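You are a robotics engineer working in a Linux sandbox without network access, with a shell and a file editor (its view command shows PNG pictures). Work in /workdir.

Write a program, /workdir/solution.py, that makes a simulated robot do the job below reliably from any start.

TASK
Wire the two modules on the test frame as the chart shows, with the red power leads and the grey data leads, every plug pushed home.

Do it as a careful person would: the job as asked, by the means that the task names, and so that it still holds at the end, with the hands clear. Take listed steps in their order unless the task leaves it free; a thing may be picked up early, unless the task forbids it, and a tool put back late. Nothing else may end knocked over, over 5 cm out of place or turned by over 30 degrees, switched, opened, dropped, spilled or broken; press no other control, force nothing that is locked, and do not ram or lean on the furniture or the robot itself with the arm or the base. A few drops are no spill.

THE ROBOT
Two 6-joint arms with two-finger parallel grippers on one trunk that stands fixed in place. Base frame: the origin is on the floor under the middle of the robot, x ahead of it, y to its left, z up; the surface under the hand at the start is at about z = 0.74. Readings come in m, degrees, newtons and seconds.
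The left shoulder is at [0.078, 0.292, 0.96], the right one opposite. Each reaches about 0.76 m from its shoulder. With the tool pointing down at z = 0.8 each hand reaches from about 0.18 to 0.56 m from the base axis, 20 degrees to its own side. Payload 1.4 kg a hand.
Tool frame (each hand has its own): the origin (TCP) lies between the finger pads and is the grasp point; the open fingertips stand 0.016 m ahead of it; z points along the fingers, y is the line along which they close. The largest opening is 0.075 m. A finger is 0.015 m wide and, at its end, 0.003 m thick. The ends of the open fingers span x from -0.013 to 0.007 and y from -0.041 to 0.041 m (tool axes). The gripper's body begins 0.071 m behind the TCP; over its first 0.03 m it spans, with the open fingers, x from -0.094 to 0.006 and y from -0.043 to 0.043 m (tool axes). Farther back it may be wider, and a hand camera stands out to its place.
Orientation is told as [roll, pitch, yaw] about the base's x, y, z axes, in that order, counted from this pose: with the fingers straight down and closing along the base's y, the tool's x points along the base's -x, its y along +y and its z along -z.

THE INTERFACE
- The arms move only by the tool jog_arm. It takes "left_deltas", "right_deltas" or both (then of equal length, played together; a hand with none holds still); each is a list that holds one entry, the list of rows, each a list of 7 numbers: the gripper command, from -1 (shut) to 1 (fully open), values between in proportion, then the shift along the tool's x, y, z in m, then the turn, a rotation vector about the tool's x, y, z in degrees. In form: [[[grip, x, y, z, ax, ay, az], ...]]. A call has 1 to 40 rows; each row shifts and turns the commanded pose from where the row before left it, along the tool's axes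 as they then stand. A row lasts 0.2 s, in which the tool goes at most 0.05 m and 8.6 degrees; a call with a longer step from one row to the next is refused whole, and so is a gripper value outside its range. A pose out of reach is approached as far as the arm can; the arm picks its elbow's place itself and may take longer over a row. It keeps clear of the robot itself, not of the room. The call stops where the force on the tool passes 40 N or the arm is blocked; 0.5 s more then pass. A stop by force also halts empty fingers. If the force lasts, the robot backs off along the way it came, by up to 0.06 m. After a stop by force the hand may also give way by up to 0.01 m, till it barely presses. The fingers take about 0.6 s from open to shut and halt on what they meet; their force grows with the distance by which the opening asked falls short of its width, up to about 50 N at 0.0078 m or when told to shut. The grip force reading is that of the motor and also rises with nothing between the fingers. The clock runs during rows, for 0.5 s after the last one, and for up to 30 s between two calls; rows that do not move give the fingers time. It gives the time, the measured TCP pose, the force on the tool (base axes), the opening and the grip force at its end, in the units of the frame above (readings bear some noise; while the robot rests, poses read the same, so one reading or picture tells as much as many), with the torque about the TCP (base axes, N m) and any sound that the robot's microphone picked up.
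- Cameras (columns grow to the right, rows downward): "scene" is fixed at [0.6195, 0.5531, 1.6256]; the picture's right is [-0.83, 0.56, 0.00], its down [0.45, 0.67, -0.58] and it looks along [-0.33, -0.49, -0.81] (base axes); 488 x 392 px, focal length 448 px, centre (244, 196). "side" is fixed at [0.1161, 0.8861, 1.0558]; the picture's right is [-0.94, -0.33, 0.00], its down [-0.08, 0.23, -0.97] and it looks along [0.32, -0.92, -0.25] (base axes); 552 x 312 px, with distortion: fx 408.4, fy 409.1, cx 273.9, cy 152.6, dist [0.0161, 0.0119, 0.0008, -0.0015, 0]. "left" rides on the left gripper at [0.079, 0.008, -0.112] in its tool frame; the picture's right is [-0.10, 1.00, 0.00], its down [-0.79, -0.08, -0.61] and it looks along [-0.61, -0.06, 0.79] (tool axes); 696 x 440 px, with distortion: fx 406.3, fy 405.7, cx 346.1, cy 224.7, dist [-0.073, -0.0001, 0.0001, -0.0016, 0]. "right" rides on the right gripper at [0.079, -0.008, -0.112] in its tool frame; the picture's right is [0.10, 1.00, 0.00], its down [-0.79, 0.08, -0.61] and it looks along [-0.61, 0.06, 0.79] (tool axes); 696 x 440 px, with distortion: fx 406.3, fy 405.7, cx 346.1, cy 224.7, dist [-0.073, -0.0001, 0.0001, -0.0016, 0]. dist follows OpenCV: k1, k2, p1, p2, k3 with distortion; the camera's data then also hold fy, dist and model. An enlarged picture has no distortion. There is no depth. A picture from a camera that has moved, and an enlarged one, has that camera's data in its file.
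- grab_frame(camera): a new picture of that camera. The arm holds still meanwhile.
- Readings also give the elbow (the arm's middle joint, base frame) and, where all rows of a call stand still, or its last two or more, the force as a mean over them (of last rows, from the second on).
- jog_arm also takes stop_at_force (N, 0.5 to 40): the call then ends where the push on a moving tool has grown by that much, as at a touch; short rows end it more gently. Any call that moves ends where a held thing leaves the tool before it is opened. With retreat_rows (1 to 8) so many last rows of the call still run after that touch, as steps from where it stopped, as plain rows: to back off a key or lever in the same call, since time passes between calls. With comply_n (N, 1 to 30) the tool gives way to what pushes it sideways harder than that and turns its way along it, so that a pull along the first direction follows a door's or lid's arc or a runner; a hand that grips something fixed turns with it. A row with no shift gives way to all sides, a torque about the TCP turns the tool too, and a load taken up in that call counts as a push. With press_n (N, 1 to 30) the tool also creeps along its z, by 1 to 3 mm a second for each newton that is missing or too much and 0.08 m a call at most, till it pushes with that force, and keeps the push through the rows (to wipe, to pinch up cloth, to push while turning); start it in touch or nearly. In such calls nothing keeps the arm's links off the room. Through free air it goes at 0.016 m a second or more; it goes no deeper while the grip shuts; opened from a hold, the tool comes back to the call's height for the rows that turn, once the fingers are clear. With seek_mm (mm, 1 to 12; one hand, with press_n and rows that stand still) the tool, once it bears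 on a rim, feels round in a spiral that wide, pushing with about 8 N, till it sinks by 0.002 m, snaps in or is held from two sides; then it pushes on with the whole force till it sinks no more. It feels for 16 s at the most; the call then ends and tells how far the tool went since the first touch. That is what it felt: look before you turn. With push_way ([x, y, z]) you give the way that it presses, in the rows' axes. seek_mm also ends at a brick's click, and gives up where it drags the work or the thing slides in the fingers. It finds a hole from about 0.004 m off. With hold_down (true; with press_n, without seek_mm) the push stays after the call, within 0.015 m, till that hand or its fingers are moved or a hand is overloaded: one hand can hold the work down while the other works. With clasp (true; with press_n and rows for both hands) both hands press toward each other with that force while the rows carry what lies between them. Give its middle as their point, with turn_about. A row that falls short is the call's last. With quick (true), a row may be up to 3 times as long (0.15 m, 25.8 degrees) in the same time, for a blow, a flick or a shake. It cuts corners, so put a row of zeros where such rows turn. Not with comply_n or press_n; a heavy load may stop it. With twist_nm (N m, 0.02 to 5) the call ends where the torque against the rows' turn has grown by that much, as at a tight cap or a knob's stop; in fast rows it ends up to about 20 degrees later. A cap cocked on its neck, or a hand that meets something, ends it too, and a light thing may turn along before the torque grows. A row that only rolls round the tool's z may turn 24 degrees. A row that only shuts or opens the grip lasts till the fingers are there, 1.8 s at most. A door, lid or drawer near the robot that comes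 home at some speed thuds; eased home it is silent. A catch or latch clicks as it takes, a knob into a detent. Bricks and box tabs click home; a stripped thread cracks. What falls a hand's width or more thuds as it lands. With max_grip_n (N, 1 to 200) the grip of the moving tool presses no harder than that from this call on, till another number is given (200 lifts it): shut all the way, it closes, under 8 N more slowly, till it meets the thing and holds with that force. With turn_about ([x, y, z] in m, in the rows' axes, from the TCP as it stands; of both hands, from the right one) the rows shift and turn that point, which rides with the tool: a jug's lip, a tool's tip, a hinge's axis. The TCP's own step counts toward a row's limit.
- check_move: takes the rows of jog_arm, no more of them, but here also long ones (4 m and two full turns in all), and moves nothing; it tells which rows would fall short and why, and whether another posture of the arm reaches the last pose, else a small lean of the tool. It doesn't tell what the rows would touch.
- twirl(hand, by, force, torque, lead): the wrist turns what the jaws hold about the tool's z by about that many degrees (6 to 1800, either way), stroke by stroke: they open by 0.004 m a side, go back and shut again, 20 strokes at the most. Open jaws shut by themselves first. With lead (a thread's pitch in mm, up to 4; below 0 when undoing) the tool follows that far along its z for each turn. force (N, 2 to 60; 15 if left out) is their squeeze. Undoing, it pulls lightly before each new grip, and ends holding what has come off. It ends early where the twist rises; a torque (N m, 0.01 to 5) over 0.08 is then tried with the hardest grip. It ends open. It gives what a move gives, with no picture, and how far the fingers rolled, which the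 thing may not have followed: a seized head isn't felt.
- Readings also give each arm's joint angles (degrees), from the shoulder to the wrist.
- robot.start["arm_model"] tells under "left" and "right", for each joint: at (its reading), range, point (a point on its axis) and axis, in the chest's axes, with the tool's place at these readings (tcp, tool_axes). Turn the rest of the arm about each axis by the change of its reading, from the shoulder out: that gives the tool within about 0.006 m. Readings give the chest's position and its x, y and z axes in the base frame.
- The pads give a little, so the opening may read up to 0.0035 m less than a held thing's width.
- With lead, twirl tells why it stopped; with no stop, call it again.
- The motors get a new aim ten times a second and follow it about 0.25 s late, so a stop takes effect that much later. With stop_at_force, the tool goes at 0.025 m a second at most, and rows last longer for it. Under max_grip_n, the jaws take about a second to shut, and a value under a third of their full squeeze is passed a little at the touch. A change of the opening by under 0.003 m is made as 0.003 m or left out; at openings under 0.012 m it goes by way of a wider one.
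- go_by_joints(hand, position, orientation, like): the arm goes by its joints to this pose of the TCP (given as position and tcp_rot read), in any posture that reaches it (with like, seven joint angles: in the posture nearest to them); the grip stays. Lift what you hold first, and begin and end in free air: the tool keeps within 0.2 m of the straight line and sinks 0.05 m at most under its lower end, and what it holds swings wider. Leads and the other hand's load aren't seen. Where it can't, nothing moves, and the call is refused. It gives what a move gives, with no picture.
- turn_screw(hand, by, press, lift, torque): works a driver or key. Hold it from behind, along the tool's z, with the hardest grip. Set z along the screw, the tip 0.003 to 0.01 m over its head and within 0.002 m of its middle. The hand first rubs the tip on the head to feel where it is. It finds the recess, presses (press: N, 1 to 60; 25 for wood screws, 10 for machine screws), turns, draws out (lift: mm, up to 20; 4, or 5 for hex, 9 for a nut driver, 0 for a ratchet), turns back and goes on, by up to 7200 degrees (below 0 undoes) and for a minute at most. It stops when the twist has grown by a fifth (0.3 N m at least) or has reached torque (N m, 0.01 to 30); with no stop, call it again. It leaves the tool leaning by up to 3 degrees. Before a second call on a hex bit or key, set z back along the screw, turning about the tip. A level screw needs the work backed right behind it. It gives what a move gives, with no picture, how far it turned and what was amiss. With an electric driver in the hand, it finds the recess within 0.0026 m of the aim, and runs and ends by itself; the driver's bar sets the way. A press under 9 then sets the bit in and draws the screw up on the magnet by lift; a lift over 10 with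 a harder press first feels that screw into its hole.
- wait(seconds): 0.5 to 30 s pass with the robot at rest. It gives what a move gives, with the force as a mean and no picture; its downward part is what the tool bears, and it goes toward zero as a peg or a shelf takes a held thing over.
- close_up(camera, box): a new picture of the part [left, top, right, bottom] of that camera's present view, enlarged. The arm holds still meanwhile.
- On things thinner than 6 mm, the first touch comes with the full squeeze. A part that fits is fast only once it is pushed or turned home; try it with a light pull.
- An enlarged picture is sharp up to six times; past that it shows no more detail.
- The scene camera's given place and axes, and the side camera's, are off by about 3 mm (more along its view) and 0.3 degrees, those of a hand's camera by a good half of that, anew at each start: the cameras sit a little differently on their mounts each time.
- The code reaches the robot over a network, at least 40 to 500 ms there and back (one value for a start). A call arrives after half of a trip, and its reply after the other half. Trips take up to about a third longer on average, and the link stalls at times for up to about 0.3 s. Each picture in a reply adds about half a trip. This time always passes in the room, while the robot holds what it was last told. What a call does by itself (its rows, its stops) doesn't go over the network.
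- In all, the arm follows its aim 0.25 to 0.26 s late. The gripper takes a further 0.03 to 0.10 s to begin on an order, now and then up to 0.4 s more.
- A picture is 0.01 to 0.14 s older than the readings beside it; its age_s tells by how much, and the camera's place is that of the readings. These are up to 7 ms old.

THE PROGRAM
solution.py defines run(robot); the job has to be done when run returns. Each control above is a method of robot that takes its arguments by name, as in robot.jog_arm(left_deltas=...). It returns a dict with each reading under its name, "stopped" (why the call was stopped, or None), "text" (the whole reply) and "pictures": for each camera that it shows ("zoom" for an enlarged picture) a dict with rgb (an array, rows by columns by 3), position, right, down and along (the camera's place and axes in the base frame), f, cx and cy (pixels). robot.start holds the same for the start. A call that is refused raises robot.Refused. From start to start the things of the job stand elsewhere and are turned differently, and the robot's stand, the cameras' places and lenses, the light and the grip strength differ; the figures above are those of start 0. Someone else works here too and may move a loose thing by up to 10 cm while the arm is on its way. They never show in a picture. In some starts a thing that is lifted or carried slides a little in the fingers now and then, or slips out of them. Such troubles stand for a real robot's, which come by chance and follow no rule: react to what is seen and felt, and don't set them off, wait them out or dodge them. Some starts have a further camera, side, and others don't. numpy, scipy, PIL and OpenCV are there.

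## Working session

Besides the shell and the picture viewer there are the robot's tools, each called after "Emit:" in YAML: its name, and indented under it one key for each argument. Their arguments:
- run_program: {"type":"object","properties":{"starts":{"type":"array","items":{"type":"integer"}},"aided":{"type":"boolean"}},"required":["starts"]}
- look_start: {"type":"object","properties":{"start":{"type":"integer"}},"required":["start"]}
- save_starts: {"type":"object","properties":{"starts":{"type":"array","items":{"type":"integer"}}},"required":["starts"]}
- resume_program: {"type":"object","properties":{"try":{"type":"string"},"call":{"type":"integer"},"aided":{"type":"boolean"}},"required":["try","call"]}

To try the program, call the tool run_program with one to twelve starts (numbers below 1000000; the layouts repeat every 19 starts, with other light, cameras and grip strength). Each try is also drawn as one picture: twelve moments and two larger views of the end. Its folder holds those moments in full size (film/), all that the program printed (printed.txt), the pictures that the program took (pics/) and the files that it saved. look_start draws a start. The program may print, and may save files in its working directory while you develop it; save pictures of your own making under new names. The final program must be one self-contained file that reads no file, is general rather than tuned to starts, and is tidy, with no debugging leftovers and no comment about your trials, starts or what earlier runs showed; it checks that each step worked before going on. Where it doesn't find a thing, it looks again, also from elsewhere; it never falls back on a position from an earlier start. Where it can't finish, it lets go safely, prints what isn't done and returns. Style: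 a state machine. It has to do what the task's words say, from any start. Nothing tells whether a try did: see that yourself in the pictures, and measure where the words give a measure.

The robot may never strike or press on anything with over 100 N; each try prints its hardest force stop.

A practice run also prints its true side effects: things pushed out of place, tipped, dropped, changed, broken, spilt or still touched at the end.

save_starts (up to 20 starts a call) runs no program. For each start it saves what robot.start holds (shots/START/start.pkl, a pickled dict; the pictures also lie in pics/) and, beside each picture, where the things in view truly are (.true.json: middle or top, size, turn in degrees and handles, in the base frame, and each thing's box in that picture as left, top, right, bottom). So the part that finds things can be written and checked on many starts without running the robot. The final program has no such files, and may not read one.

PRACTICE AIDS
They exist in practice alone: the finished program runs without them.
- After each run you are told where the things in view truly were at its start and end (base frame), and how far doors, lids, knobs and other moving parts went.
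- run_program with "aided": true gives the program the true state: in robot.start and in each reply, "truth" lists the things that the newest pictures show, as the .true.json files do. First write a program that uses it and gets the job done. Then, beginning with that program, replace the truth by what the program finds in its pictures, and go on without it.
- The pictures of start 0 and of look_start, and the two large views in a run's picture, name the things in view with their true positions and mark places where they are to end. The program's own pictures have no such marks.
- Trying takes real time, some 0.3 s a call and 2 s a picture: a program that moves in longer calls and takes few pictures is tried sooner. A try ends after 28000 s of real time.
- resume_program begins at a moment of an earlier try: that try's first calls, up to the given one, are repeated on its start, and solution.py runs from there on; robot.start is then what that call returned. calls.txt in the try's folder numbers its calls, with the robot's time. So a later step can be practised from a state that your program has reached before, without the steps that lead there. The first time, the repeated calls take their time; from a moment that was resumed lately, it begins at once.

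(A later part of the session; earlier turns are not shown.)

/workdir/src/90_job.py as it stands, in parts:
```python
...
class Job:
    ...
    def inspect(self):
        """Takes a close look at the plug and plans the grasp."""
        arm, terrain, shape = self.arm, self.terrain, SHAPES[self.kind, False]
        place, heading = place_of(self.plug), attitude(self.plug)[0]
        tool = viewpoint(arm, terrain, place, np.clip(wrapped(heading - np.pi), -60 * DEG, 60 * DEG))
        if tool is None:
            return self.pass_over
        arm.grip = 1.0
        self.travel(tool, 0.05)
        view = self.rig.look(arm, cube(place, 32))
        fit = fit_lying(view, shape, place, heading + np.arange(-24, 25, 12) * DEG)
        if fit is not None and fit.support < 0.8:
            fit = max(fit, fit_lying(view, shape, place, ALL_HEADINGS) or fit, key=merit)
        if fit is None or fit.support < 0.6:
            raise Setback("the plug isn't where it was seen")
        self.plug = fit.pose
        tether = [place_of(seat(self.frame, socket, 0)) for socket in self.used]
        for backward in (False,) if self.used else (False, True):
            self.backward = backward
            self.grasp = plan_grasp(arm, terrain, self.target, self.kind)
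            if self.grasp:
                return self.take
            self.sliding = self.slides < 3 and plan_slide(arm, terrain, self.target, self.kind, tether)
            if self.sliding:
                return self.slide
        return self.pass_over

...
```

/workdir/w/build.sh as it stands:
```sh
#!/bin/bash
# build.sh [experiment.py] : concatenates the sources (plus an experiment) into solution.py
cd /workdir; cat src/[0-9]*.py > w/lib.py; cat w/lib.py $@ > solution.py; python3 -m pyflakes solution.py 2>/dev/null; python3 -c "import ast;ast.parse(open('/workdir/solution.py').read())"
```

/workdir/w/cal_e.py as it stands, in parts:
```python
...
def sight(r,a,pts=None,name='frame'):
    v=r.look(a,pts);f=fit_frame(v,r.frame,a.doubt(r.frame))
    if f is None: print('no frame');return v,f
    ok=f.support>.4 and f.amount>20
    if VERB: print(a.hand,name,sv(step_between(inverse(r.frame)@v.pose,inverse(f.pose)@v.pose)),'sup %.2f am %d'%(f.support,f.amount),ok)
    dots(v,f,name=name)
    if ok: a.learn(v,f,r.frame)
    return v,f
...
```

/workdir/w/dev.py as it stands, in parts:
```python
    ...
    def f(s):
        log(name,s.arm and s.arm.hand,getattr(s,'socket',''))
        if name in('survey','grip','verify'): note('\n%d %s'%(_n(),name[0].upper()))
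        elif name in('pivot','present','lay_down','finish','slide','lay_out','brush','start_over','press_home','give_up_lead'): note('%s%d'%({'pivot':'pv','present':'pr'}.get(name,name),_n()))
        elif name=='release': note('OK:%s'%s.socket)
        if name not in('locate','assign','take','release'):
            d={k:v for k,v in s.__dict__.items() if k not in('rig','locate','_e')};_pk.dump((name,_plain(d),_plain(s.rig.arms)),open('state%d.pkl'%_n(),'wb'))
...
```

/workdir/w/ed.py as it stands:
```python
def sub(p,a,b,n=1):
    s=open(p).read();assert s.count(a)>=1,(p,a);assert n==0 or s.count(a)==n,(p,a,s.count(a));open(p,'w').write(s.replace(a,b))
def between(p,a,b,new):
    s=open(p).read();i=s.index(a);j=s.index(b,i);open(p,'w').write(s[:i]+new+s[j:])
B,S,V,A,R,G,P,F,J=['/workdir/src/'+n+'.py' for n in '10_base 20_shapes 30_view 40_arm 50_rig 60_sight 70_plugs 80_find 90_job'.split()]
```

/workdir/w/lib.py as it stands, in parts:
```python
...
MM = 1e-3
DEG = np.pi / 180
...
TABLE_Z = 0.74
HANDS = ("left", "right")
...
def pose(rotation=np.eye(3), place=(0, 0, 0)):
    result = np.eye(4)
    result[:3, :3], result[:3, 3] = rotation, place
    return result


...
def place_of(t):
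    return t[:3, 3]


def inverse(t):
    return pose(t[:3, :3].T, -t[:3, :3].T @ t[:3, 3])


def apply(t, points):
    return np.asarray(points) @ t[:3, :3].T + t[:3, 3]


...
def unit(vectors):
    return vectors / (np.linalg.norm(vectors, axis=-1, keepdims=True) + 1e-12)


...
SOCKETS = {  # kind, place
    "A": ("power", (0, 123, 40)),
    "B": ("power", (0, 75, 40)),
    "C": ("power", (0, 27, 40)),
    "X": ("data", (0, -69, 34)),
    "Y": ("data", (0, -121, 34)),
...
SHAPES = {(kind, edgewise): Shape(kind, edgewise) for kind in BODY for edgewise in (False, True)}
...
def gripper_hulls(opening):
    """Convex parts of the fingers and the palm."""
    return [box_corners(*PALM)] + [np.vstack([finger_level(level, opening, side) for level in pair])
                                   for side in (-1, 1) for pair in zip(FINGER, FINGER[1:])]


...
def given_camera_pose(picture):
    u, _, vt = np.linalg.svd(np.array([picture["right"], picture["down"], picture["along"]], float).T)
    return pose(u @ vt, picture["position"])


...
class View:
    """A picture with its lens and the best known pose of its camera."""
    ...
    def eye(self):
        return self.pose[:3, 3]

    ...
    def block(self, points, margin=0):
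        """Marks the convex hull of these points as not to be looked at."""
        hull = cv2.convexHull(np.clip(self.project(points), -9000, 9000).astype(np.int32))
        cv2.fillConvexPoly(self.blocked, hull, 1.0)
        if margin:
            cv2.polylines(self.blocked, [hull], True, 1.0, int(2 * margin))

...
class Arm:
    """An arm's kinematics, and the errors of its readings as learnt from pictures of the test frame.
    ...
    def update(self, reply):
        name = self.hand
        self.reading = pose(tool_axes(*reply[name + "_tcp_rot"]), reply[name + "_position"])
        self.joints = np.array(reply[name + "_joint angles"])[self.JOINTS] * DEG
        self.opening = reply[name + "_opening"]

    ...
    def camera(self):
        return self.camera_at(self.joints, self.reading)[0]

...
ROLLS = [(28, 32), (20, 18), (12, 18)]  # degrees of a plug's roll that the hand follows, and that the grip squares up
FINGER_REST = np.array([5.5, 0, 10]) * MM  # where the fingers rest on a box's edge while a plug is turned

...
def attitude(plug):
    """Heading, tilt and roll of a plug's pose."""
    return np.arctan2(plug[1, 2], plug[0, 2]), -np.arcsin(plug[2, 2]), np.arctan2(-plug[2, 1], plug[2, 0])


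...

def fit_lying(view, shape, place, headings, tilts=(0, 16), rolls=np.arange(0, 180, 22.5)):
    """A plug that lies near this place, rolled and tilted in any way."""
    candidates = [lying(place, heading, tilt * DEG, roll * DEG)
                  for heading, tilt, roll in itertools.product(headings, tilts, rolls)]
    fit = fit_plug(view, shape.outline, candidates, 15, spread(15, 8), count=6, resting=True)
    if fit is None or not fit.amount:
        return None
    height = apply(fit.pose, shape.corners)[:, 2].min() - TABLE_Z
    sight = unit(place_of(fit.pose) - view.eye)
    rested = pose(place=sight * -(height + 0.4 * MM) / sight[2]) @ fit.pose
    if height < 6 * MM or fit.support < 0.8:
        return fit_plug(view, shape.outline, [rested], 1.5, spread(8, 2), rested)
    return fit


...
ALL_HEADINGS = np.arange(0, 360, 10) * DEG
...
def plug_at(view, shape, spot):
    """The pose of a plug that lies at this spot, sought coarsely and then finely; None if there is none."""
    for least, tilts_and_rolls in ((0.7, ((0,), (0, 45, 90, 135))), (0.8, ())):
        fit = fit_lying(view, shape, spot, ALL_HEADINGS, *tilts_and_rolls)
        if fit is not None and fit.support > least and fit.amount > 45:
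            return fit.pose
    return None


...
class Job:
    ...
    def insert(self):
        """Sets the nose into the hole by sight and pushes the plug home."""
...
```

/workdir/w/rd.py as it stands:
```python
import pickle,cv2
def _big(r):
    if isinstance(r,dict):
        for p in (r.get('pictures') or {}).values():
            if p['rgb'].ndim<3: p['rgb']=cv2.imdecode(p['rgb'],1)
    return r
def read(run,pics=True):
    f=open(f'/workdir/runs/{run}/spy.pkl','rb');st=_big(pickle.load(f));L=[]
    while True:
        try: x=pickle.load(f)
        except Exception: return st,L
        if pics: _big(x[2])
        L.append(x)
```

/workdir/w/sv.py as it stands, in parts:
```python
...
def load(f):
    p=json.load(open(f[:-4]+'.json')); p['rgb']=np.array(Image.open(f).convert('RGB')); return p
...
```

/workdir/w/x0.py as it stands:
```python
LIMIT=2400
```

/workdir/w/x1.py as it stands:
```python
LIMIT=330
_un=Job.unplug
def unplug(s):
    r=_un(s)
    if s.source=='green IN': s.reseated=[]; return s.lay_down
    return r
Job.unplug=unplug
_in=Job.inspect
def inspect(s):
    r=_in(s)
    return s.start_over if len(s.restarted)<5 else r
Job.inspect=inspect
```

```bash
cd /workdir; cat > w/t94.py <<'EOF'
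import sys,pickle,time; sys.path.insert(0,'/workdir/w')
from lib import *
from rd import read
np.set_printoptions(precision=1,suppress=True)
d='080_start989035'; st,L=read(d); base=666
for n0,calls in ((826,(829,835,839)),(904,(907,913,917))):
    name,s,arms=pickle.load(open(f'/workdir/runs/{d}/state{n0}.pkl','rb'))
    a=Arm.__new__(Arm); a.__dict__=s['arm'][2]; F=s['frame']
    for c in calls:
        rep=L[c-base-1][2]
        if not rep.get('pictures'): print(c,'no pic');continue
        a.update(L[c-base-3][2]) if 'right_position' in L[c-base-3][2] else 0
        p=list(rep['pictures'].values())[0]
        a.reading=given_camera_pose(p)@inverse(a.given_mount); v=View(p,a.camera)
        T=[t for t in rep['truth'] if 'plug' in t['name'] and t['centre'][2]<0.775]
        if not T: print(c,'none');continue
        tc=np.array(T[0]['centre']); sight=unit(tc-v.eye); spot=tc+sight*(TABLE_Z+7*MM-tc[2])/sight[2]
        for tilts in ((0,16),(35,55),(30,45,60)):
            t0=time.time();f=fit_lying(v,SHAPES['data',False],spot,ALL_HEADINGS,tilts)
            print(c,tilts,'%.2f %d'%(f.support,f.amount),(f.pose[:3,3]-tc)*1e3,np.array(attitude(f.pose))/DEG,'%.1fs'%(time.time()-t0), 'z %.0f'%((tc[2]-.74)*1e3))
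EOF
python3 w/t94.py
```

```text
829 (0, 16) 0.48 58 [ 4.6 -4.1 -4.6] [124.4  -2.3 113.2] 2.4s z 21
829 (35, 55) 0.62 82 [ 3.5 -3.5 -4.2] [-151.5   63.7  173.3] 2.7s z 21
829 (30, 45, 60) 0.62 82 [ 3.4 -3.5 -4.1] [-151.5   63.8   -6.7] 3.3s z 21
835 (0, 16) 0.44 59 [ 7.2 -2.2 -7.4] [-146.6   33.    48.3] 2.4s z 21
835 (35, 55) 0.86 110 [ 3.6 -3.9 -3.5] [-145.5   69.5    2.2] 2.3s z 21
835 (30, 45, 60) 0.86 110 [ 3.6 -3.9 -3.5] [-145.5   69.5    2.2] 3.2s z 21
839 (0, 16) 0.53 43 [ 3.7 -2.6 -6.6] [-147.6   10.2   41.4] 1.9s z 21
839 (35, 55) 0.91 89 [ 3.6 -3.2 -3.3] [-146.6   68.5    0.2] 2.2s z 21
839 (30, 45, 60) 0.89 87 [ 3.6 -3.2 -3.3] [-146.6   68.5    0.1] 3.0s z 21
907 (0, 16) 0.38 48 [10.  -2.1 -8.6] [-162.7   -4.7   19.8] 2.4s z 19
907 (35, 55) 0.92 116 [ 4.5 -3.  -2.1] [-156.4   58.2   -0.3] 2.6s z 19
907 (30, 45, 60) 0.92 116 [ 4.5 -3.  -2.1] [-156.4   58.2   -0.3] 3.2s z 19
913 (0, 16) 0.87 102 [  4.4  -8.6 -11. ] [-154.7   -3.5    1.5] 2.0s z 19
913 (35, 55) 0.96 124 [  0.2 -10.9  -2.1] [-155.6   57.5   -0.5] 2.1s z 19
913 (30, 45, 60) 0.95 124 [  0.1 -10.9  -1.9] [-155.6   57.6   -0.6] 3.1s z 19Traceback (most recent call last):
  File "/workdir/w/t94.py", line 20, in <module>
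    print(c,tilts,'%.2f %d'%(f.support,f.amount),(f.pose[:3,3]-tc)*1e3,np.array(attitude(f.pose))/DEG,'%.1fs'%(time.time()-t0), 'z %.0f'%((tc[2]-.74)*1e3))
                             ^^^^^^^^^
AttributeError: 'NoneType' object has no attribute 'support'
```

```bash
cd /workdir; nproc; cat > w/t95.py <<'EOF'
import sys,pickle,time,glob,re,os; sys.path.insert(0,'/workdir/w')
from lib import *
from rd import read,_big
from multiprocessing import Pool
np.set_printoptions(precision=1,suppress=True); cv2.setNumThreads(1)
def one(d):
    out=[];st,L=read(d,False);n_false=0
    states=sorted(int(re.findall(r'state(\d+)',f)[0]) for f in glob.glob(f'/workdir/runs/{d}/state*.pkl'))
    seen=0
    for n0,n1 in zip(states,states[1:]):
        name,s,arms=pickle.load(open(f'/workdir/runs/{d}/state{n0}.pkl','rb'))
        if name!='survey' and name!='choose': continue
        A={}
        for h in HANDS: a=A[h]=Arm.__new__(Arm); a.__dict__=arms[h][2]
        kind=SOCKETS[s['lead'][0]][0]
        for c in range(n0+1,n1+1):
            nm,k,rep=L[c-1]
            if isinstance(rep,str): continue
            if nm=='jog_arm':
                for a in A.values(): a.update(rep)
            if nm!='close_up' or k['camera']=='scene' or seen>45: continue
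            a=A[k['camera']];p=_big(rep)['pictures']['zoom'];a.reading=given_camera_pose(p)@inverse(a.given_mount); v=View(p,a.camera)
            for hull in gripper_hulls(a.opening): v.block(apply(a.tool,hull),3)
            h,w=p['rgb'].shape[:2]; ray=a.camera[:3,:3]@np.array([(w/2-p['cx'])/p['f'],(h/2-p['cy'])/p['f'],1]); spot=v.eye+ray*(TABLE_Z+7*MM-v.eye[2])/ray[2]
            T=[np.array(t['centre']) for t in rep.get('truth') or [] if 'plug' in t['name'] and t['centre'][2]<0.772]
            dist=min([np.linalg.norm(t-spot) for t in T]+[1])
            if dist<0.012: continue
            seen+=1
            if plug_at(v,SHAPES[kind,False],spot) is not None: continue
            f=fit_lying(v,SHAPES[kind,False],spot,ALL_HEADINGS,(40,62))
            n_false+=1
            if f is not None and f.support>0.66: out.append('%s %d %s %.2f %d dist %.0f %s'%(d,c,kind,f.support,f.amount,min([np.linalg.norm(t-f.pose[:3,3]) for t in T]+[1])*1e3,np.array(attitude(f.pose))/DEG))
    return out,n_false
ds=[os.path.basename(x) for x in glob.glob('/workdir/runs/073_start*')+glob.glob('/workdir/runs/068_start*')]
with Pool(4) as P:
    R=P.map(one,ds,1)
print(sum(r[1] for r in R)); print('\n'.join(sum((r[0] for r in R),[])))
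EOF
time timeout 560 python3 w/t95.py
```

```text
2
real	9m20.031s
user	0m0.621s
sys	0m0.108s
```

```bash
cd /workdir; pkill -f t95.py; free -g | head -2; sed -i 's/seen>45/seen>14/; s/with Pool(4) as P:/with Pool(2) as P:/; s/    R=P.map(one,ds,1)/    for r in P.imap_unordered(one,ds): print(r[1],*r[0],sep="\\n  ",flush=True)/; /^print(sum/d; s/+glob.glob(.\/workdir\/runs\/068_start\*.)//' w/t95.py; time OMP_NUM_THREADS=1 OPENBLAS_NUM_THREADS=1 timeout 540 python3 w/t95.py
```

```text
               total        used        free      shared  buff/cache   available
Mem:               3           0           2           0           1           3
2
13
  073_start989035 799 data 0.95 128 dist 5 [170.6  43.5 129.2]
10
  073_start676013 36 data 0.66 73 dist 221 [163.   42.9  65.8]
11
11
9
12
12
  073_start869587 280 power 0.83 84 dist 4 [150.8  14.1   1.1]
11
5
12
10
real	5m36.783s
user	10m18.585s
sys	0m25.250s
```

```bash
cd /workdir; cat > /tmp/e5.py <<'EOF'
import sys; sys.path.insert(0,'/workdir/w')
from ed import *
sub(P,"def fit_lying(view, shape, place, headings, tilts=(0, 16),","def fit_lying(view, shape, place, headings, tilts=FLAT,")
sub(P,"FINGER_REST = ","FLAT, STEEP = (0, 16), (40, 62)  # tilts of a plug that lies on the table; of one that its cable holds up (degrees)\nFINGER_REST = ")
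sub(F,"((0.7, ((0,), (0, 45, 90, 135))), (0.8, ())):","((0.7, ((0,), (0, 45, 90, 135))), (0.8, (FLAT,)), (0.8, (STEEP,))):")
sub(J,"        place, heading = place_of(self.plug), attitude(self.plug)[0]\n","        place, (heading, tilt, _) = place_of(self.plug), attitude(self.plug)\n        tilts = FLAT + STEEP if tilt > 25 * DEG else FLAT\n")
sub(J,"heading + np.arange(-24, 25, 12) * DEG)","heading + np.arange(-24, 25, 12) * DEG, tilts)")
sub(J,"fit_lying(view, shape, place, ALL_HEADINGS) or fit","fit_lying(view, shape, place, ALL_HEADINGS, tilts) or fit")
EOF
python3 /tmp/e5.py; ls runs/073_start164997/state248.pkl runs/073_start218149/state2[67]* ; w/s 073 218149 | sed -n 4,9p; echo "LIMIT=75" > w/x1.py; EXTRA=w/x1.py w/b 073 "{164997:248,218149:264}"
```

```text
runs/073_start164997/state248.pkl
runs/073_start218149/state264.pkl
runs/073_start218149/state270.pkl
runs/073_start218149/state272.pkl
runs/073_start218149/state278.pkl
168 G <pop> pr175 H18(-3,12) t6.4 * F-0.3 OK:blue IN
201 S p(-125,168,h11,t-2,r0)q0l5 H85(9,14) pv219 pr238 H12(-3,22) t4.3 * F0.1 OK:A
264 S p(-39,199,h-7,t-3,r29)q9l99 slide272 !!280:isn't where it was seen!!
284 S p(-38,201,h-7,t-3,r29)q9l99 slide292 !!300:isn't where it was seen!!
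304 S start_over310
310 G <pop> lay_out316 pr321 H21(-5,15) t5.3 * F-0.9 OK:A
```

Emit:
resume_program:
  try: "073_start164997"
  call: 248
  aided: true

```text
start 164997: the program ran to its end; ended at 554 s after 76 calls; force stops 0; side effects: tw red1 b is still touched; tw red1 is still touched; picture: runs/081_start164997/film.png
truly, at the start (base frame, m): red power lead middle [0.401, 0.383, 0.744]; power plug middle [0.306, 0.449, 0.746], turned -116.0 degrees; power plug middle [0.288, 0.411, 0.746], turned -113.0 degrees; red power lead middle [0.427, 0.318, 0.744]; power plug middle [0.315, 0.286, 0.746], turned -66.0 degrees; power plug middle [0.334, 0.25, 0.746], turned -62.0 degrees; grey data lead middle [0.308, -0.136, 0.745]; data plug middle [0.212, -0.069, 0.746], turned -95.0 degrees; data plug middle [0.208, -0.111, 0.746], turned -95.0 degrees; grey data lead middle [0.311, -0.211, 0.743]; data plug middle [0.192, -0.219, 0.746], turned -55.0 degrees; data plug middle [0.215, -0.254, 0.746], turned -55.0 degrees; wiring chart middle [0.66, 0.105, 0.873], turned -79.0 degrees; relay middle [0.305, 0.545, 0.752], turned -89.0 degrees
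truly, at the end (base frame, m): red power lead middle [0.302, 0.296, 0.744]; power plug middle [0.343, 0.407, 0.747], turned -32.0 degrees; power plug middle [0.371, 0.385, 0.747], turned -22.0 degrees; red power lead middle [0.397, 0.217, 0.786]; power plug middle [0.327, 0.339, 0.749], turned -132.0 degrees; power plug middle [0.321, 0.163, 0.816], turned -90.0 degrees; grey data lead middle [0.404, 0.02, 0.798]; data plug middle [0.422, -0.09, 0.789], turned -91.0 degrees; data plug middle [0.422, 0.17, 0.789], turned -90.0 degrees; grey data lead middle [0.312, -0.215, 0.743]; data plug middle [0.192, -0.219, 0.746], turned -56.0 degrees; data plug middle [0.217, -0.253, 0.746], turned -59.0 degrees; wiring chart middle [0.66, 0.105, 0.873], turned -79.0 degrees; relay middle [0.305, 0.545, 0.752], turned -89.0 degrees
```

Emit:
resume_program:
  try: "073_start218149"
  call: 264
  aided: true

```text
start 218149: the program ran to its end; ended at 547 s after 76 calls; force stops 0; side effects: tw red1 b is still touched; picture: runs/082_start218149/film.png
truly, at the start (base frame, m): red power lead middle [0.535, 0.412, 0.743]; power plug middle [0.419, 0.407, 0.746], turned -77.0 degrees; power plug middle [0.429, 0.366, 0.746], turned -77.0 degrees; red power lead middle [0.355, 0.199, 0.743]; power plug middle [0.239, 0.2, 0.746], turned -80.0 degrees; power plug middle [0.246, 0.159, 0.746], turned -80.0 degrees; grey data lead middle [0.456, -0.229, 0.743]; data plug middle [0.34, -0.238, 0.746], turned -75.0 degrees; data plug middle [0.351, -0.278, 0.746], turned -75.0 degrees; grey data lead middle [0.367, -0.329, 0.743]; data plug middle [0.268, -0.266, 0.746], turned -110.0 degrees; data plug middle [0.254, -0.305, 0.746], turned -110.0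 degrees
truly, at the end (base frame, m): red power lead middle [0.535, 0.412, 0.743]; power plug middle [0.419, 0.407, 0.746], turned -77.0 degrees; power plug middle [0.429, 0.366, 0.746], turned -77.0 degrees; red power lead middle [0.467, -0.011, 0.813]; power plug middle [0.472, -0.092, 0.789], turned -90.0 degrees; power plug middle [0.366, 0.017, 0.806], turned -90.0 degrees; grey data lead middle [0.515, 0.003, 0.836]; data plug middle [0.472, -0.14, 0.789], turned -90.0 degrees; data plug middle [0.472, 0.12, 0.789], turned -91.0 degrees; grey data lead middle [0.367, -0.329, 0.743]; data plug middle [0.268, -0.266, 0.746], turned -110.0 degrees; data plug middle [0.254, -0.305, 0.746], turned -110.0 degrees; wiring chart middle [0.745, -0.032, 0.873], turned -96.0 degrees
```

```bash
cd /workdir; w/s 081; w/s 082
```

```text
== 081_start164997 lay_out248 pv256 pr271 H17(-4,21) t7.5 t3.8 * F0.0 OK:A
306 S start_over316
316 G <pop> lay_out323 LIMIT END324
== 082_start218149
264 S p(-39,200,h-7,t-3,r29)q0l20 H66(5,19) pv279 pr293 H32(-0,21) t3.6 * F-0.6 OK:green 5 V
325 G <pop> pr331 H18(-3,12) LIMIT END340
```

```bash
cd /workdir; w/build.sh; awk 'length>120{print FILENAME": "FNR": "length}' src/*.py; cp solution.py backup_083_clean.py; tar czf backup_src_083.tgz src; python3 - <<'EOF'
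import random,glob,re
used={int(re.findall(r'start(\d+)',d)[0]) for d in glob.glob('/workdir/runs/*_start*')}
r=random.Random(20261229); out=[]
for rep in range(3):
    lay=list(range(19)); r.shuffle(lay)
    for l in lay:
        while True:
            n=r.randrange(1000,1000000)
            if n%19==l and n not in used: break
        out.append(n); used.add(n)
open('/workdir/w/fresh.txt','w').write(' '.join(map(str,out)))
for k in range(0,57,12): print(out[k:k+12],[n%19 for n in out[k:k+12]])
EOF
EXTRA=w/x0.py w/b
```

```text
[396791, 525128, 781662, 312490, 528122, 449924, 547554, 195395, 834678, 877648, 352489, 828846] [14, 6, 2, 16, 17, 4, 12, 18, 8, 0, 1, 9]
[342849, 55414, 347342, 242189, 923348, 518141, 953579, 663558, 159331, 713803, 7523, 330416] [13, 10, 3, 15, 5, 11, 7, 2, 16, 11, 18, 6]
[244638, 551159, 309413, 964374, 362029, 794733, 163224, 587799, 746567, 284378, 714826, 306938] [13, 7, 17, 10, 3, 1, 14, 15, 0, 5, 8, 12]
[841310, 295530, 639977, 413500, 788536, 946934, 815916, 248864, 743915, 97740, 259831, 702516] [9, 4, 0, 3, 17, 12, 18, 2, 8, 4, 6, 10]
[238845, 241252, 902571, 745020, 486730, 52878, 152328, 191365, 161190] [15, 9, 14, 11, 7, 1, 5, 16, 13]
```

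Emit:
run_program:
  starts: [396791,525128,781662,312490,528122,449924,547554,195395,834678,877648,352489,828846]
  aided: true

```text
start 396791: the program ran to its end; ended at 915 s after 653 calls; force stops 1, the hardest at 44 N; side effects: none; picture: runs/083_start396791/film.png
truly, at the start (base frame, m): red power lead middle [0.532, 0.244, 0.743]; power plug middle [0.445, 0.32, 0.746], turned -121.0 degrees; power plug middle [0.424, 0.284, 0.746], turned -121.0 degrees; red power lead middle [0.353, 0.147, 0.76]; power plug middle [0.256, 0.205, 0.746], turned -101.0 degrees; power plug middle [0.248, 0.163, 0.746], turned -101.0 degrees; grey data lead middle [0.375, -0.26, 0.743]; data plug middle [0.279, -0.195, 0.746], turned -114.0 degrees; data plug middle [0.262, -0.233, 0.746], turned -114.0 degrees; grey data lead middle [0.402, -0.42, 0.743]; data plug middle [0.301, -0.362, 0.746], turned -110.0 degrees; data plug middle [0.287, -0.402, 0.746], turned -110.0 degrees; wiring chart middle [0.717, 0.061, 0.873], turned -92.0 degrees
truly, at the end (base frame, m): red power lead middle [0.449, 0.121, 0.89]; power plug middle [0.372, 0.113, 0.793], turned -91.0 degrees; power plug middle [0.472, 0.072, 0.789], turned -90.0 degrees; red power lead middle [0.442, -0.047, 0.804]; power plug middle [0.472, -0.092, 0.789], turned -89.0 degrees; power plug middle [0.372, 0.017, 0.793], turned -90.0 degrees; grey data lead middle [0.519, -0.001, 0.819]; data plug middle [0.472, -0.14, 0.789], turned -89.0 degrees; data plug middle [0.473, 0.12, 0.789], turned -90.0 degrees; grey data lead middle [0.475, -0.063, 0.812]; data plug middle [0.372, -0.131, 0.787], turned -90.0 degrees; data plug middle [0.472, -0.044, 0.789], turned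 -89.0 degrees
All leads are plugged in.

start 525128: the program ran to its end; ended at 987 s after 685 calls; force stops 0; side effects: none; picture: runs/083_start525128/film.png
truly, at the start (base frame, m): red power lead middle [0.566, 0.333, 0.743]; power plug middle [0.453, 0.309, 0.746], turned -67.0 degrees; power plug middle [0.469, 0.27, 0.746], turned -67.0 degrees; red power lead middle [0.419, 0.172, 0.743]; power plug middle [0.304, 0.185, 0.746], turned -86.0 degrees; power plug middle [0.307, 0.144, 0.746], turned -86.0 degrees; grey data lead middle [0.603, -0.3, 0.743]; data plug middle [0.493, -0.262, 0.746], turned -99.0 degrees; data plug middle [0.487, -0.303, 0.746], turned -99.0 degrees; grey data lead middle [0.54, -0.37, 0.743]; data plug middle [0.424, -0.37, 0.746], turned -80.0 degrees; data plug middle [0.431, -0.411, 0.746], turned -80.0 degrees; relay middle [0.405, 0.445, 0.752], turned -89.0 degrees; fuse middle [0.325, 0.495, 0.752], turned -87.0 degrees
truly, at the end (base frame, m): red power lead middle [0.504, 0.08, 0.882]; power plug middle [0.422, 0.063, 0.793], turned -90.0 degrees; power plug middle [0.522, 0.022, 0.789], turned -90.0 degrees; red power lead middle [0.527, -0.069, 0.809]; power plug middle [0.522, -0.142, 0.789], turned -88.0 degrees; power plug middle [0.422, -0.033, 0.793], turned -90.0 degrees; grey data lead middle [0.559, -0.059, 0.81]; data plug middle [0.522, -0.19, 0.789], turned -89.0 degrees; data plug middle [0.522, 0.07, 0.789], turned -91.0 degrees; grey data lead middle [0.522, -0.111, 0.82]; data plug middle [0.423, -0.181, 0.787], turned -90.0 degrees; data plug middle [0.523, -0.094, 0.789], turned -90.0 degrees; fuse middle [0.325, 0.495, 0.752], turned -87.0 degrees; relay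 middle [0.405, 0.445, 0.752], turned -89.0 degrees; hub board middle [0.485, 0.525, 0.75], turned -87.0 degrees
Setback: stopped in row 6 (left hand): the held thing left the tool; the commanded pose is now the measured one
All leads are plugged in.

start 781662: the program ran to its end; ended at 953 s after 641 calls; force stops 2, the hardest at 45 N; side effects: none; picture: runs/083_start781662/film.png
truly, at the start (base frame, m): red power lead middle [0.472, 0.27, 0.743]; power plug middle [0.37, 0.324, 0.746], turned -108.0 degrees; power plug middle [0.357, 0.284, 0.746], turned -108.0 degrees; red power lead middle [0.532, 0.179, 0.743]; power plug middle [0.43, 0.224, 0.746], turned -100.0 degrees; power plug middle [0.423, 0.183, 0.746], turned -100.0 degrees; grey data lead middle [0.357, -0.25, 0.743]; data plug middle [0.238, -0.247, 0.746], turned -65.0 degrees; data plug middle [0.256, -0.285, 0.746], turned -65.0 degrees; grey data lead middle [0.546, -0.347, 0.743]; data plug middle [0.435, -0.383, 0.746], turned -62.0 degrees; data plug middle [0.456, -0.42, 0.746], turned -62.0 degrees; wiring chart middle [0.701, -0.007, 0.873], turned -90.0 degrees; relay middle [0.355, 0.445, 0.752], turned -89.0 degrees
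truly, at the end (base frame, m): red power lead middle [0.452, 0.078, 0.885]; power plug middle [0.372, 0.063, 0.793], turned -91.0 degrees; power plug middle [0.472, 0.022, 0.789], turned -90.0 degrees; red power lead middle [0.468, -0.109, 0.818]; power plug middle [0.472, -0.142, 0.789], turned -88.0 degrees; power plug middle [0.373, -0.033, 0.793], turned -90.0 degrees; grey data lead middle [0.471, -0.172, 0.853]; data plug middle [0.373, -0.181, 0.787], turned -90.0 degrees; data plug middle [0.473, -0.094, 0.79], turned -90.0 degrees; grey data lead middle [0.51, -0.063, 0.806]; data plug middle [0.472, -0.19, 0.789], turned -90.0 degrees; data plug middle [0.472, 0.07, 0.789], turned -91.0 degrees; relay middle [0.355, 0.445, 0.752], turned -89.0 degrees; hub board middle [0.435, 0.525, 0.75], turned -87.0 degrees
All leads are plugged in.

start 312490: the program ran to its end; ended at 1137 s after 623 calls; force stops 0; side effects: none; picture: runs/083_start312490/film.png
truly, at the start (base frame, m): red power lead middle [0.36, 0.154, 0.743]; power plug middle [0.262, 0.217, 0.746], turned -113.0 degrees; power plug middle [0.246, 0.178, 0.746], turned -113.0 degrees; red power lead middle [0.341, 0.09, 0.745]; power plug middle [0.24, 0.049, 0.746], turned -69.0 degrees; power plug middle [0.255, 0.01, 0.746], turned -69.0 degrees; grey data lead middle [0.383, -0.34, 0.743]; data plug middle [0.271, -0.31, 0.746], turned -95.0 degrees; data plug middle [0.268, -0.352, 0.746], turned -95.0 degrees; grey data lead middle [0.431, -0.473, 0.743]; data plug middle [0.317, -0.452, 0.746], turned -90.0 degrees; data plug middle [0.317, -0.494, 0.746], turned -90.0 degrees; relay middle [0.355, 0.395, 0.752], turned -89.0 degrees; fuse middle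 [0.275, 0.445, 0.752], turned -87.0 degrees
truly, at the end (base frame, m): red power lead middle [0.454, 0.03, 0.882]; power plug middle [0.372, 0.013, 0.793], turned -91.0 degrees; power plug middle [0.472, -0.028, 0.789], turned -90.0 degrees; red power lead middle [0.469, -0.119, 0.801]; power plug middle [0.472, -0.192, 0.789], turned -88.0 degrees; power plug middle [0.372, -0.083, 0.793], turned -91.0 degrees; grey data lead middle [0.509, -0.111, 0.82]; data plug middle [0.472, -0.24, 0.789], turned -90.0 degrees; data plug middle [0.472, 0.02, 0.789], turned -91.0 degrees; grey data lead middle [0.448, -0.136, 0.813]; data plug middle [0.372, -0.231, 0.787], turned -89.0 degrees; data plug middle [0.472, -0.144, 0.789], turned -91.0 degrees; fuse middle [0.275, 0.445, 0.752], turned -87.0 degrees; relay middle [0.355, 0.395, 0.752], turned -89.0 degrees; fuse middle [0.275, 0.5, 0.752], turned -91.0 degrees; hub board middle [0.435, 0.475, 0.75], turned -87.0 degrees
All leads are plugged in.

start 528122: the program ran to its end; ended at 971 s after 645 calls; force stops 0; side effects: none; picture: runs/083_start528122/film.png
truly, at the start (base frame, m): red power lead middle [0.332, 0.441, 0.743]; power plug middle [0.217, 0.424, 0.746], turned -72.0 degrees; power plug middle [0.23, 0.385, 0.746], turned -72.0 degrees; red power lead middle [0.477, 0.259, 0.743]; power plug middle [0.378, 0.303, 0.746], turned -116.0 degrees; power plug middle [0.36, 0.266, 0.746], turned -116.0 degrees; grey data lead middle [0.435, -0.172, 0.743]; data plug middle [0.32, -0.188, 0.746], turned -72.0 degrees; data plug middle [0.333, -0.228, 0.746], turned -72.0 degrees; grey data lead middle [0.322, -0.321, 0.743]; wiring chart middle [0.671, 0.094,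 0.873], turned -85.0 degrees; relay middle [0.305, 0.545, 0.752], turned -89.0 degrees
truly, at the end (base frame, m): red power lead middle [0.404, 0.183, 0.881]; power plug middle [0.322, 0.163, 0.793], turned -90.0 degrees; power plug middle [0.422, 0.122, 0.79], turned -89.0 degrees; red power lead middle [0.414, 0.031, 0.806]; power plug middle [0.422, -0.042, 0.789], turned -89.0 degrees; power plug middle [0.322, 0.067, 0.793], turned -90.0 degrees; grey data lead middle [0.468, 0.049, 0.81]; data plug middle [0.422, -0.09, 0.789], turned -89.0 degrees; data plug middle [0.422, 0.17, 0.789], turned -91.0 degrees; grey data lead middle [0.387, 0.019, 0.822]; data plug middle [0.322, -0.081, 0.787], turned -90.0 degrees; data plug middle [0.422, 0.006, 0.789], turned -89.0 degrees; relay middle [0.305, 0.545, 0.752], turned -89.0 degrees; fuse middle [0.225, 0.595, 0.752], turned -87.0 degrees; receiver card middle [0.305, 0.62, 0.749], turned -94.0 degrees; hub board middle [0.385, 0.625, 0.75], turned -87.0 degrees
All leads are plugged in.

start 449924: the program ran to its end; ended at 1019 s after 683 calls; force stops 0; side effects: none; picture: runs/083_start449924/film.png
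truly, at the start (base frame, m): red power lead middle [0.52, 0.306, 0.743]; power plug middle [0.416, 0.358, 0.746], turned -106.0 degrees; power plug middle [0.404, 0.318, 0.746], turned -106.0 degrees; red power lead middle [0.586, 0.239, 0.743]; power plug middle [0.47, 0.25, 0.746], turned -85.0 degrees; power plug middle [0.474, 0.208, 0.746], turned -85.0 degrees; grey data lead middle [0.382, -0.2, 0.745]; data plug middle [0.297, -0.143, 0.746], turned -60.0 degrees; data plug middle [0.319, -0.179, 0.746], turned -60.0 degrees; grey data lead middle [0.514, -0.418, 0.743]; data plug middle [0.426, -0.342, 0.746], turned -121.0 degrees; data plug middle [0.405, -0.378, 0.746], turned -121.0 degrees
truly, at the end (base frame, m): red power lead middle [0.507, 0.134, 0.877]; power plug middle [0.422, 0.113, 0.793], turned -90.0 degrees; power plug middle [0.522, 0.072, 0.789], turned -90.0 degrees; red power lead middle [0.533, -0.037, 0.808]; power plug middle [0.522, -0.092, 0.789], turned -88.0 degrees; power plug middle [0.422, 0.017, 0.793], turned -91.0 degrees; grey data lead middle [0.507, -0.029, 0.805]; data plug middle [0.522, 0.12, 0.789], turned -91.0 degrees; data plug middle [0.522, -0.14, 0.789], turned -91.0 degrees; grey data lead middle [0.526, -0.069, 0.814]; data plug middle [0.422, -0.131, 0.787], turned -90.0 degrees; data plug middle [0.522, -0.044, 0.789], turned -89.0 degrees; fuse middle [0.325, 0.545, 0.752], turned -87.0 degrees; relay middle [0.405, 0.495, 0.752], turned -89.0 degrees; fuse middle [0.325, 0.6, 0.752], turned -91.0 degrees; receiver card middle [0.405, 0.57, 0.749], turned -94.0 degrees
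All leads are plugged in.

start 547554: the program ran to its end; ended at 1154 s after 694 calls; force stops 0; side effects: none; picture: runs/083_start547554/film.png
truly, at the start (base frame, m): red power lead middle [0.374, 0.322, 0.743]; power plug middle [0.26, 0.301, 0.746], turned -69.0 degrees; power plug middle [0.275, 0.262, 0.746], turned -69.0 degrees; red power lead middle [0.498, 0.154, 0.743]; power plug middle [0.398, 0.211, 0.746], turned -112.0 degrees; power plug middle [0.382, 0.173, 0.746], turned -112.0 degrees; grey data lead middle [0.321, -0.239, 0.745]; data plug middle [0.24, -0.16, 0.746], turned -86.0 degrees; data plug middle [0.243, -0.202, 0.746], turned -86.0 degrees; grey data lead middle [0.357, -0.308, 0.743]; data plug middle [0.25, -0.263, 0.746], turned -103.0 degrees; data plug middle [0.241, -0.304, 0.746], turned -102.0 degrees; relay middle [0.355, 0.445, 0.752], turned -89.0 degrees; fuse middle [0.275, 0.495, 0.752], turned -87.0 degrees
truly, at the end (base frame, m): red power lead middle [0.457, 0.086, 0.875]; power plug middle [0.372, 0.063, 0.793], turned -90.0 degrees; power plug middle [0.472, 0.022, 0.789], turned -89.0 degrees; red power lead middle [0.471, -0.064, 0.815]; power plug middle [0.473, -0.142, 0.789], turned -90.0 degrees; power plug middle [0.372, -0.033, 0.793], turned -89.0 degrees; grey data lead middle [0.492, -0.064, 0.8]; data plug middle [0.472, 0.07, 0.789], turned -91.0 degrees; data plug middle [0.472, -0.19, 0.789], turned -90.0 degrees; grey data lead middle [0.449, -0.088, 0.829]; data plug middle [0.372, -0.181, 0.787], turned -89.0 degrees; data plug middle [0.472, -0.094, 0.789], turned -90.0 degrees; relay middle [0.355, 0.445, 0.752], turned -89.0 degrees; fuse middle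 [0.275, 0.495, 0.752], turned -87.0 degrees; fuse middle [0.275, 0.55, 0.752], turned -91.0 degrees; receiver card middle [0.355, 0.52, 0.749], turned -94.0 degrees
All leads are plugged in.

start 195395: the program ran to its end; ended at 1143 s after 713 calls; force stops 0; side effects: none; picture: runs/083_start195395/film.png
truly, at the start (base frame, m): red power lead middle [0.518, 0.297, 0.743]; power plug middle [0.414, 0.347, 0.746], turned -105.0 degrees; power plug middle [0.403, 0.307, 0.746], turned -105.0 degrees; red power lead middle [0.424, 0.128, 0.744]; power plug middle [0.318, 0.109, 0.746], turned -84.0 degrees; power plug middle [0.322, 0.067, 0.746], turned -84.0 degrees; grey data lead middle [0.439, -0.258, 0.743]; data plug middle [0.325, -0.228, 0.746], turned -89.0 degrees; data plug middle [0.326, -0.27, 0.746], turned -89.0 degrees; grey data lead middle [0.512, -0.433, 0.743]; data plug middle [0.397, -0.413, 0.746], turned -89.0 degrees; data plug middle [0.398, -0.455, 0.746], turned -89.0 degrees; relay middle [0.405, 0.445, 0.752], turned -89.0 degrees
truly, at the end (base frame, m): red power lead middle [0.503, 0.079, 0.883]; power plug middle [0.422, 0.063, 0.793], turned -89.0 degrees; power plug middle [0.522, 0.022, 0.789], turned -90.0 degrees; red power lead middle [0.53, -0.063, 0.811]; power plug middle [0.523, -0.142, 0.789], turned -91.0 degrees; power plug middle [0.422, -0.033, 0.793], turned -91.0 degrees; grey data lead middle [0.561, -0.063, 0.828]; data plug middle [0.522, -0.19, 0.789], turned -89.0 degrees; data plug middle [0.522, 0.07, 0.789], turned -91.0 degrees; grey data lead middle [0.519, -0.122, 0.816]; data plug middle [0.422, -0.181, 0.787], turned -90.0 degrees; data plug middle [0.522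, -0.094, 0.789], turned -90.0 degrees; fuse middle [0.325, 0.495, 0.752], turned -87.0 degrees; relay middle [0.405, 0.445, 0.752], turned -89.0 degrees; fuse middle [0.325, 0.55, 0.752], turned -91.0 degrees; receiver card middle [0.405, 0.52, 0.749], turned -94.0 degrees
All leads are plugged in.

start 834678: the program ran to its end; ended at 1134 s after 708 calls; force stops 1, the hardest at 43 N; side effects: none; picture: runs/083_start834678/film.png
truly, at the start (base frame, m): red power lead middle [0.364, 0.458, 0.743]; power plug middle [0.257, 0.413, 0.746], turned -57.0 degrees; power plug middle [0.28, 0.378, 0.746], turned -57.0 degrees; red power lead middle [0.307, 0.261, 0.743]; power plug middle [0.192, 0.256, 0.746], turned -78.0 degrees; power plug middle [0.201, 0.215, 0.746], turned -78.0 degrees; grey data lead middle [0.306, -0.192, 0.743]; data plug middle [0.201, -0.146, 0.746], turned -106.0 degrees; data plug middle [0.189, -0.187, 0.746], turned -106.0 degrees; grey data lead middle [0.423, -0.313, 0.743]; data plug middle [0.329, -0.244, 0.746], turned -116.0 degrees; data plug middle [0.311, -0.282, 0.746], turned -116.0 degrees; wiring chart middle [0.673, 0.109, 0.873], turned -98.0 degrees
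truly, at the end (base frame, m): red power lead middle [0.4, 0.176, 0.887]; power plug middle [0.322, 0.163, 0.793], turned -90.0 degrees; power plug middle [0.422, 0.122, 0.789], turned -89.0 degrees; red power lead middle [0.425, 0.04, 0.804]; power plug middle [0.422, -0.042, 0.789], turned -89.0 degrees; power plug middle [0.322, 0.067, 0.793], turned -89.0 degrees; grey data lead middle [0.406, 0.006, 0.815]; data plug middle [0.322, -0.081, 0.787], turned -89.0 degrees; data plug middle [0.422, 0.006, 0.789], turned -89.0 degrees; grey data lead middle [0.469, 0.049, 0.809]; data plug middle [0.422, -0.09, 0.789], turned -90.0 degrees; data plug middle [0.423, 0.17, 0.789], turned -90.0 degrees; relay middle [0.305, 0.545, 0.752], turned -89.0 degrees; fuse middle [0.225, 0.595, 0.752], turned -87.0 degrees; receiver card middle [0.305, 0.62, 0.749], turned -94.0 degrees; fuse middle [0.225, 0.65, 0.752], turned -91.0 degrees
All leads are plugged in.

start 877648: the program ran to its end; ended at 4221 s after 2401 calls; force stops 12, the hardest at 50 N; side effects: tw red1 b is still touched; tw red1 is still touched; picture: runs/083_start877648/film.png
truly, at the start (base frame, m): red power lead middle [0.411, 0.375, 0.743]; power plug middle [0.296, 0.388, 0.746], turned -86.0 degrees; power plug middle [0.299, 0.346, 0.746], turned -86.0 degrees; red power lead middle [0.39, 0.228, 0.743]; power plug middle [0.293, 0.249, 0.746], turned -116.0 degrees; power plug middle [0.274, 0.212, 0.746], turned -116.0 degrees; grey data lead middle [0.495, -0.204, 0.743]; data plug middle [0.387, -0.182, 0.746], turned -99.0 degrees; data plug middle [0.381, -0.223, 0.746], turned -99.0 degrees; grey data lead middle [0.336, -0.208, 0.744]; data plug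 middle [0.247, -0.153, 0.746], turned -64.0 degrees; data plug middle [0.266, -0.19, 0.746], turned -64.0 degrees; wiring chart middle [0.71, -0.032, 0.873], turned -102.0 degrees
truly, at the end (base frame, m): red power lead middle [0.453, 0.186, 0.787]; power plug middle [0.371, 0.163, 0.794], turned -90.0 degrees; power plug middle [0.472, 0.122, 0.789], turned -88.0 degrees; red power lead middle [0.412, 0.201, 0.781]; power plug middle [0.372, 0.115, 0.793], turned -89.0 degrees; power plug middle [0.407, 0.212, 0.751], turned 103.0 degrees; grey data lead middle [0.474, 0.051, 0.806]; data plug middle [0.472, -0.09, 0.789], turned -90.0 degrees; data plug middle [0.472, 0.17, 0.789], turned 91.0 degrees; grey data lead middle [0.417, 0.075, 0.805]; data plug middle [0.372, -0.081, 0.787], turned 90.0 degrees; data plug middle [0.437, 0.231, 0.756], turned 75.0 degrees; relay middle [0.355, 0.545, 0.752], turned -89.0 degrees; wiring chart middle [0.71, -0.032, 0.873], turned -102.0 degrees; fuse middle [0.275, 0.595, 0.752], turned -87.0 degrees; receiver card middle [0.355, 0.62, 0.749], turned -94.0 degrees
Setback: the fingers hold too little of the plug
Setback: the plug isn't held by its faces
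Setback: the plug isn't where it was seen
Setback: the fingers hold too little of the plug
Setback: stopped in row 6 (right hand): the force on the tool passed its limit at 43 N (the readings are from after the stop); the commanded pose is now the measured one
Setback: the plug doesn't go in
Setback: the plug isn't held by its faces
Setback: the plug isn't held by its faces
Setback: the plug isn't held by its faces
Setback: the plug isn't held by its faces
Setback: the fingers hold too little of the plug
Setback: stopped in row 16 (left hand): the force on the tool passed its limit at 43 N (the readings are from after the stop); the commanded pose is now the measured one
Setback: the hand doesn't get to its place
Setback: the plug isn't held by its faces
Setback: the plug isn't held by its faces
Setback: the plug isn't held by its faces
Setback: no loose data plug is to be seen
Setback: the plug isn't where it was seen
Setback: the plug isn't where it was seen
Setback: the plug isn't held by its faces

start 352489: the program ran to its end; ended at 1107 s after 671 calls; force stops 0; side effects: none; picture: runs/083_start352489/film.png
truly, at the start (base frame, m): red power lead middle [0.401, 0.383, 0.744]; power plug middle [0.306, 0.448, 0.746], turned -116.0 degrees; power plug middle [0.288, 0.411, 0.746], turned -113.0 degrees; red power lead middle [0.427, 0.318, 0.744]; power plug middle [0.316, 0.286, 0.746], turned -66.0 degrees; power plug middle [0.334, 0.25, 0.746], turned -62.0 degrees; grey data lead middle [0.308, -0.137, 0.745]; data plug middle [0.212, -0.069, 0.746], turned -95.0 degrees; data plug middle [0.208, -0.111, 0.746], turned -95.0 degrees; grey data lead middle [0.31, -0.211, 0.743]; data plug middle [0.192, -0.219, 0.746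], turned -55.0 degrees; data plug middle [0.215, -0.254, 0.746], turned -55.0 degrees; wiring chart middle [0.66, 0.105, 0.873], turned -79.0 degrees; relay middle [0.305, 0.545, 0.752], turned -89.0 degrees
truly, at the end (base frame, m): red power lead middle [0.372, 0.112, 0.818]; power plug middle [0.322, 0.163, 0.793], turned 91.0 degrees; power plug middle [0.422, 0.122, 0.789], turned 90.0 degrees; red power lead middle [0.418, 0.035, 0.799]; power plug middle [0.422, -0.042, 0.789], turned -89.0 degrees; power plug middle [0.322, 0.067, 0.793], turned -92.0 degrees; grey data lead middle [0.406, 0.019, 0.796]; data plug middle [0.422, -0.09, 0.789], turned -91.0 degrees; data plug middle [0.422, 0.17, 0.789], turned -91.0 degrees; grey data lead middle [0.426, -0.075, 0.832]; data plug middle [0.323, -0.081, 0.787], turned -90.0 degrees; data plug middle [0.423, 0.006, 0.789], turned -90.0 degrees; relay middle [0.305, 0.545, 0.752], turned -89.0 degrees; fuse middle [0.225, 0.595, 0.752], turned -87.0 degrees; receiver card middle [0.305, 0.62, 0.749], turned -94.0 degrees; fuse middle [0.225, 0.65, 0.752], turned -91.0 degrees
All leads are plugged in.

start 828846: the program ran to its end; ended at 1098 s after 689 calls; force stops 1, the hardest at 45 N; side effects: none; picture: runs/083_start828846/film.png
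truly, at the start (base frame, m): red power lead middle [0.353, 0.358, 0.743]; power plug middle [0.239, 0.335, 0.746], turned -68.0 degrees; power plug middle [0.255, 0.296, 0.746], turned -68.0 degrees; red power lead middle [0.283, 0.173, 0.745]; power plug middle [0.218, 0.141, 0.746], turned -111.0 degrees; power plug middle [0.203, 0.101, 0.746], turned -111.0 degrees; grey data lead middle [0.363, -0.203, 0.743]; data plug middle [0.244, -0.204, 0.746], turned -65.0 degrees; data plug middle [0.262, -0.242, 0.746], turned -65.0 degrees; grey data lead middle [0.481, -0.403, 0.743]; data plug middle [0.383, -0.341, 0.746], turned -112.0 degrees; data plug middle [0.368, -0.38, 0.746], turned -112.0 degrees; wiring chart middle [0.676, 0.027, 0.873], turned -84.0 degrees; relay middle [0.305, 0.495, 0.752], turned -89.0 degrees
truly, at the end (base frame, m): red power lead middle [0.404, 0.132, 0.881]; power plug middle [0.322, 0.113, 0.793], turned -90.0 degrees; power plug middle [0.422, 0.072, 0.789], turned -89.0 degrees; red power lead middle [0.419, 0.0, 0.804]; power plug middle [0.422, -0.092, 0.789], turned -91.0 degrees; power plug middle [0.322, 0.017, 0.793], turned -91.0 degrees; grey data lead middle [0.446, -0.009, 0.799]; data plug middle [0.422, -0.14, 0.789], turned -89.0 degrees; data plug middle [0.422, 0.12, 0.789], turned -90.0 degrees; grey data lead middle [0.422, -0.064, 0.825]; data plug middle [0.323, -0.131, 0.787], turned -90.0 degrees; data plug middle [0.422, -0.044, 0.789], turned -91.0 degrees; relay middle [0.305, 0.495, 0.752], turned -89.0 degrees; power supply middle [0.475, 0.575, 0.755], turned -87.0 degrees
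All leads are plugged in.
```

```bash
cd /workdir; w/build.sh; for d in runs/083_start*; do echo "${d#runs/} $(grep -oE '!![0-9]+:[^!]*!!|start_over|lay_down|slide|brush|press_home|give_up_lead|lay_out|<held [0-9]+>|<thud>|END[0-9]+|CRASH|LIMIT' $d/sum.txt | cut -c1-60 | tr '\n' ' ')"; done
```

```text
083_start195395 slide brush END712 
083_start312490 lay_out END622 
083_start352489 lay_out lay_out END670 
083_start396791 END652 
083_start449924 slide lay_out END682 
083_start525128 !!291:stopped in row 6 (left hand): the held thing left the  END684 
083_start528122 END644 
083_start547554 slide brush END693 
083_start781662 END640 
083_start828846 slide END688 
083_start834678 brush END707 
083_start877648 press_home start_over lay_out press_home !!334:the fingers hold too little of the plug!! lay_down !!425:the plug isn't held by its faces!! !!438:the plug isn't where it was seen!! start_over lay_out !!841:the fingers hold too little of the plug!! lay_down !!881:stopped in row 6 (right hand): the force on the tool p <held 884> <held 885> lay_down start_over lay_out !!1102:the plug doesn't go in!! lay_down !!1176:the plug isn't held by its faces!! !!1194:the plug isn't held by its faces!! !!1214:the plug isn't held by its faces!! brush brush start_over lay_out !!1483:the plug isn't held by its faces!! brush !!1804:the fingers hold too little of the plug!! <held 1807> <held 1808> <held 1809> <held 1810> <held 1811> <held 1813> lay_down !!1814:stopped in row 16 (left hand): the force on the tool  !!1821:the hand doesn't get to its place!! !!1846:the plug isn't held by its faces!! !!1873:the plug isn't held by its faces!! !!1890:the plug isn't held by its faces!! !!1951:no loose data plug is to be seen!! <thud> brush start_over lay_out press_home slide !!2305:the plug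 isn't where it was seen!! slide !!2323:the plug isn't where it was seen!! start_over lay_out !!2385:the plug isn't held by its faces!! !!2400:the plug isn't held by its faces!! LIMIT END2401 
```

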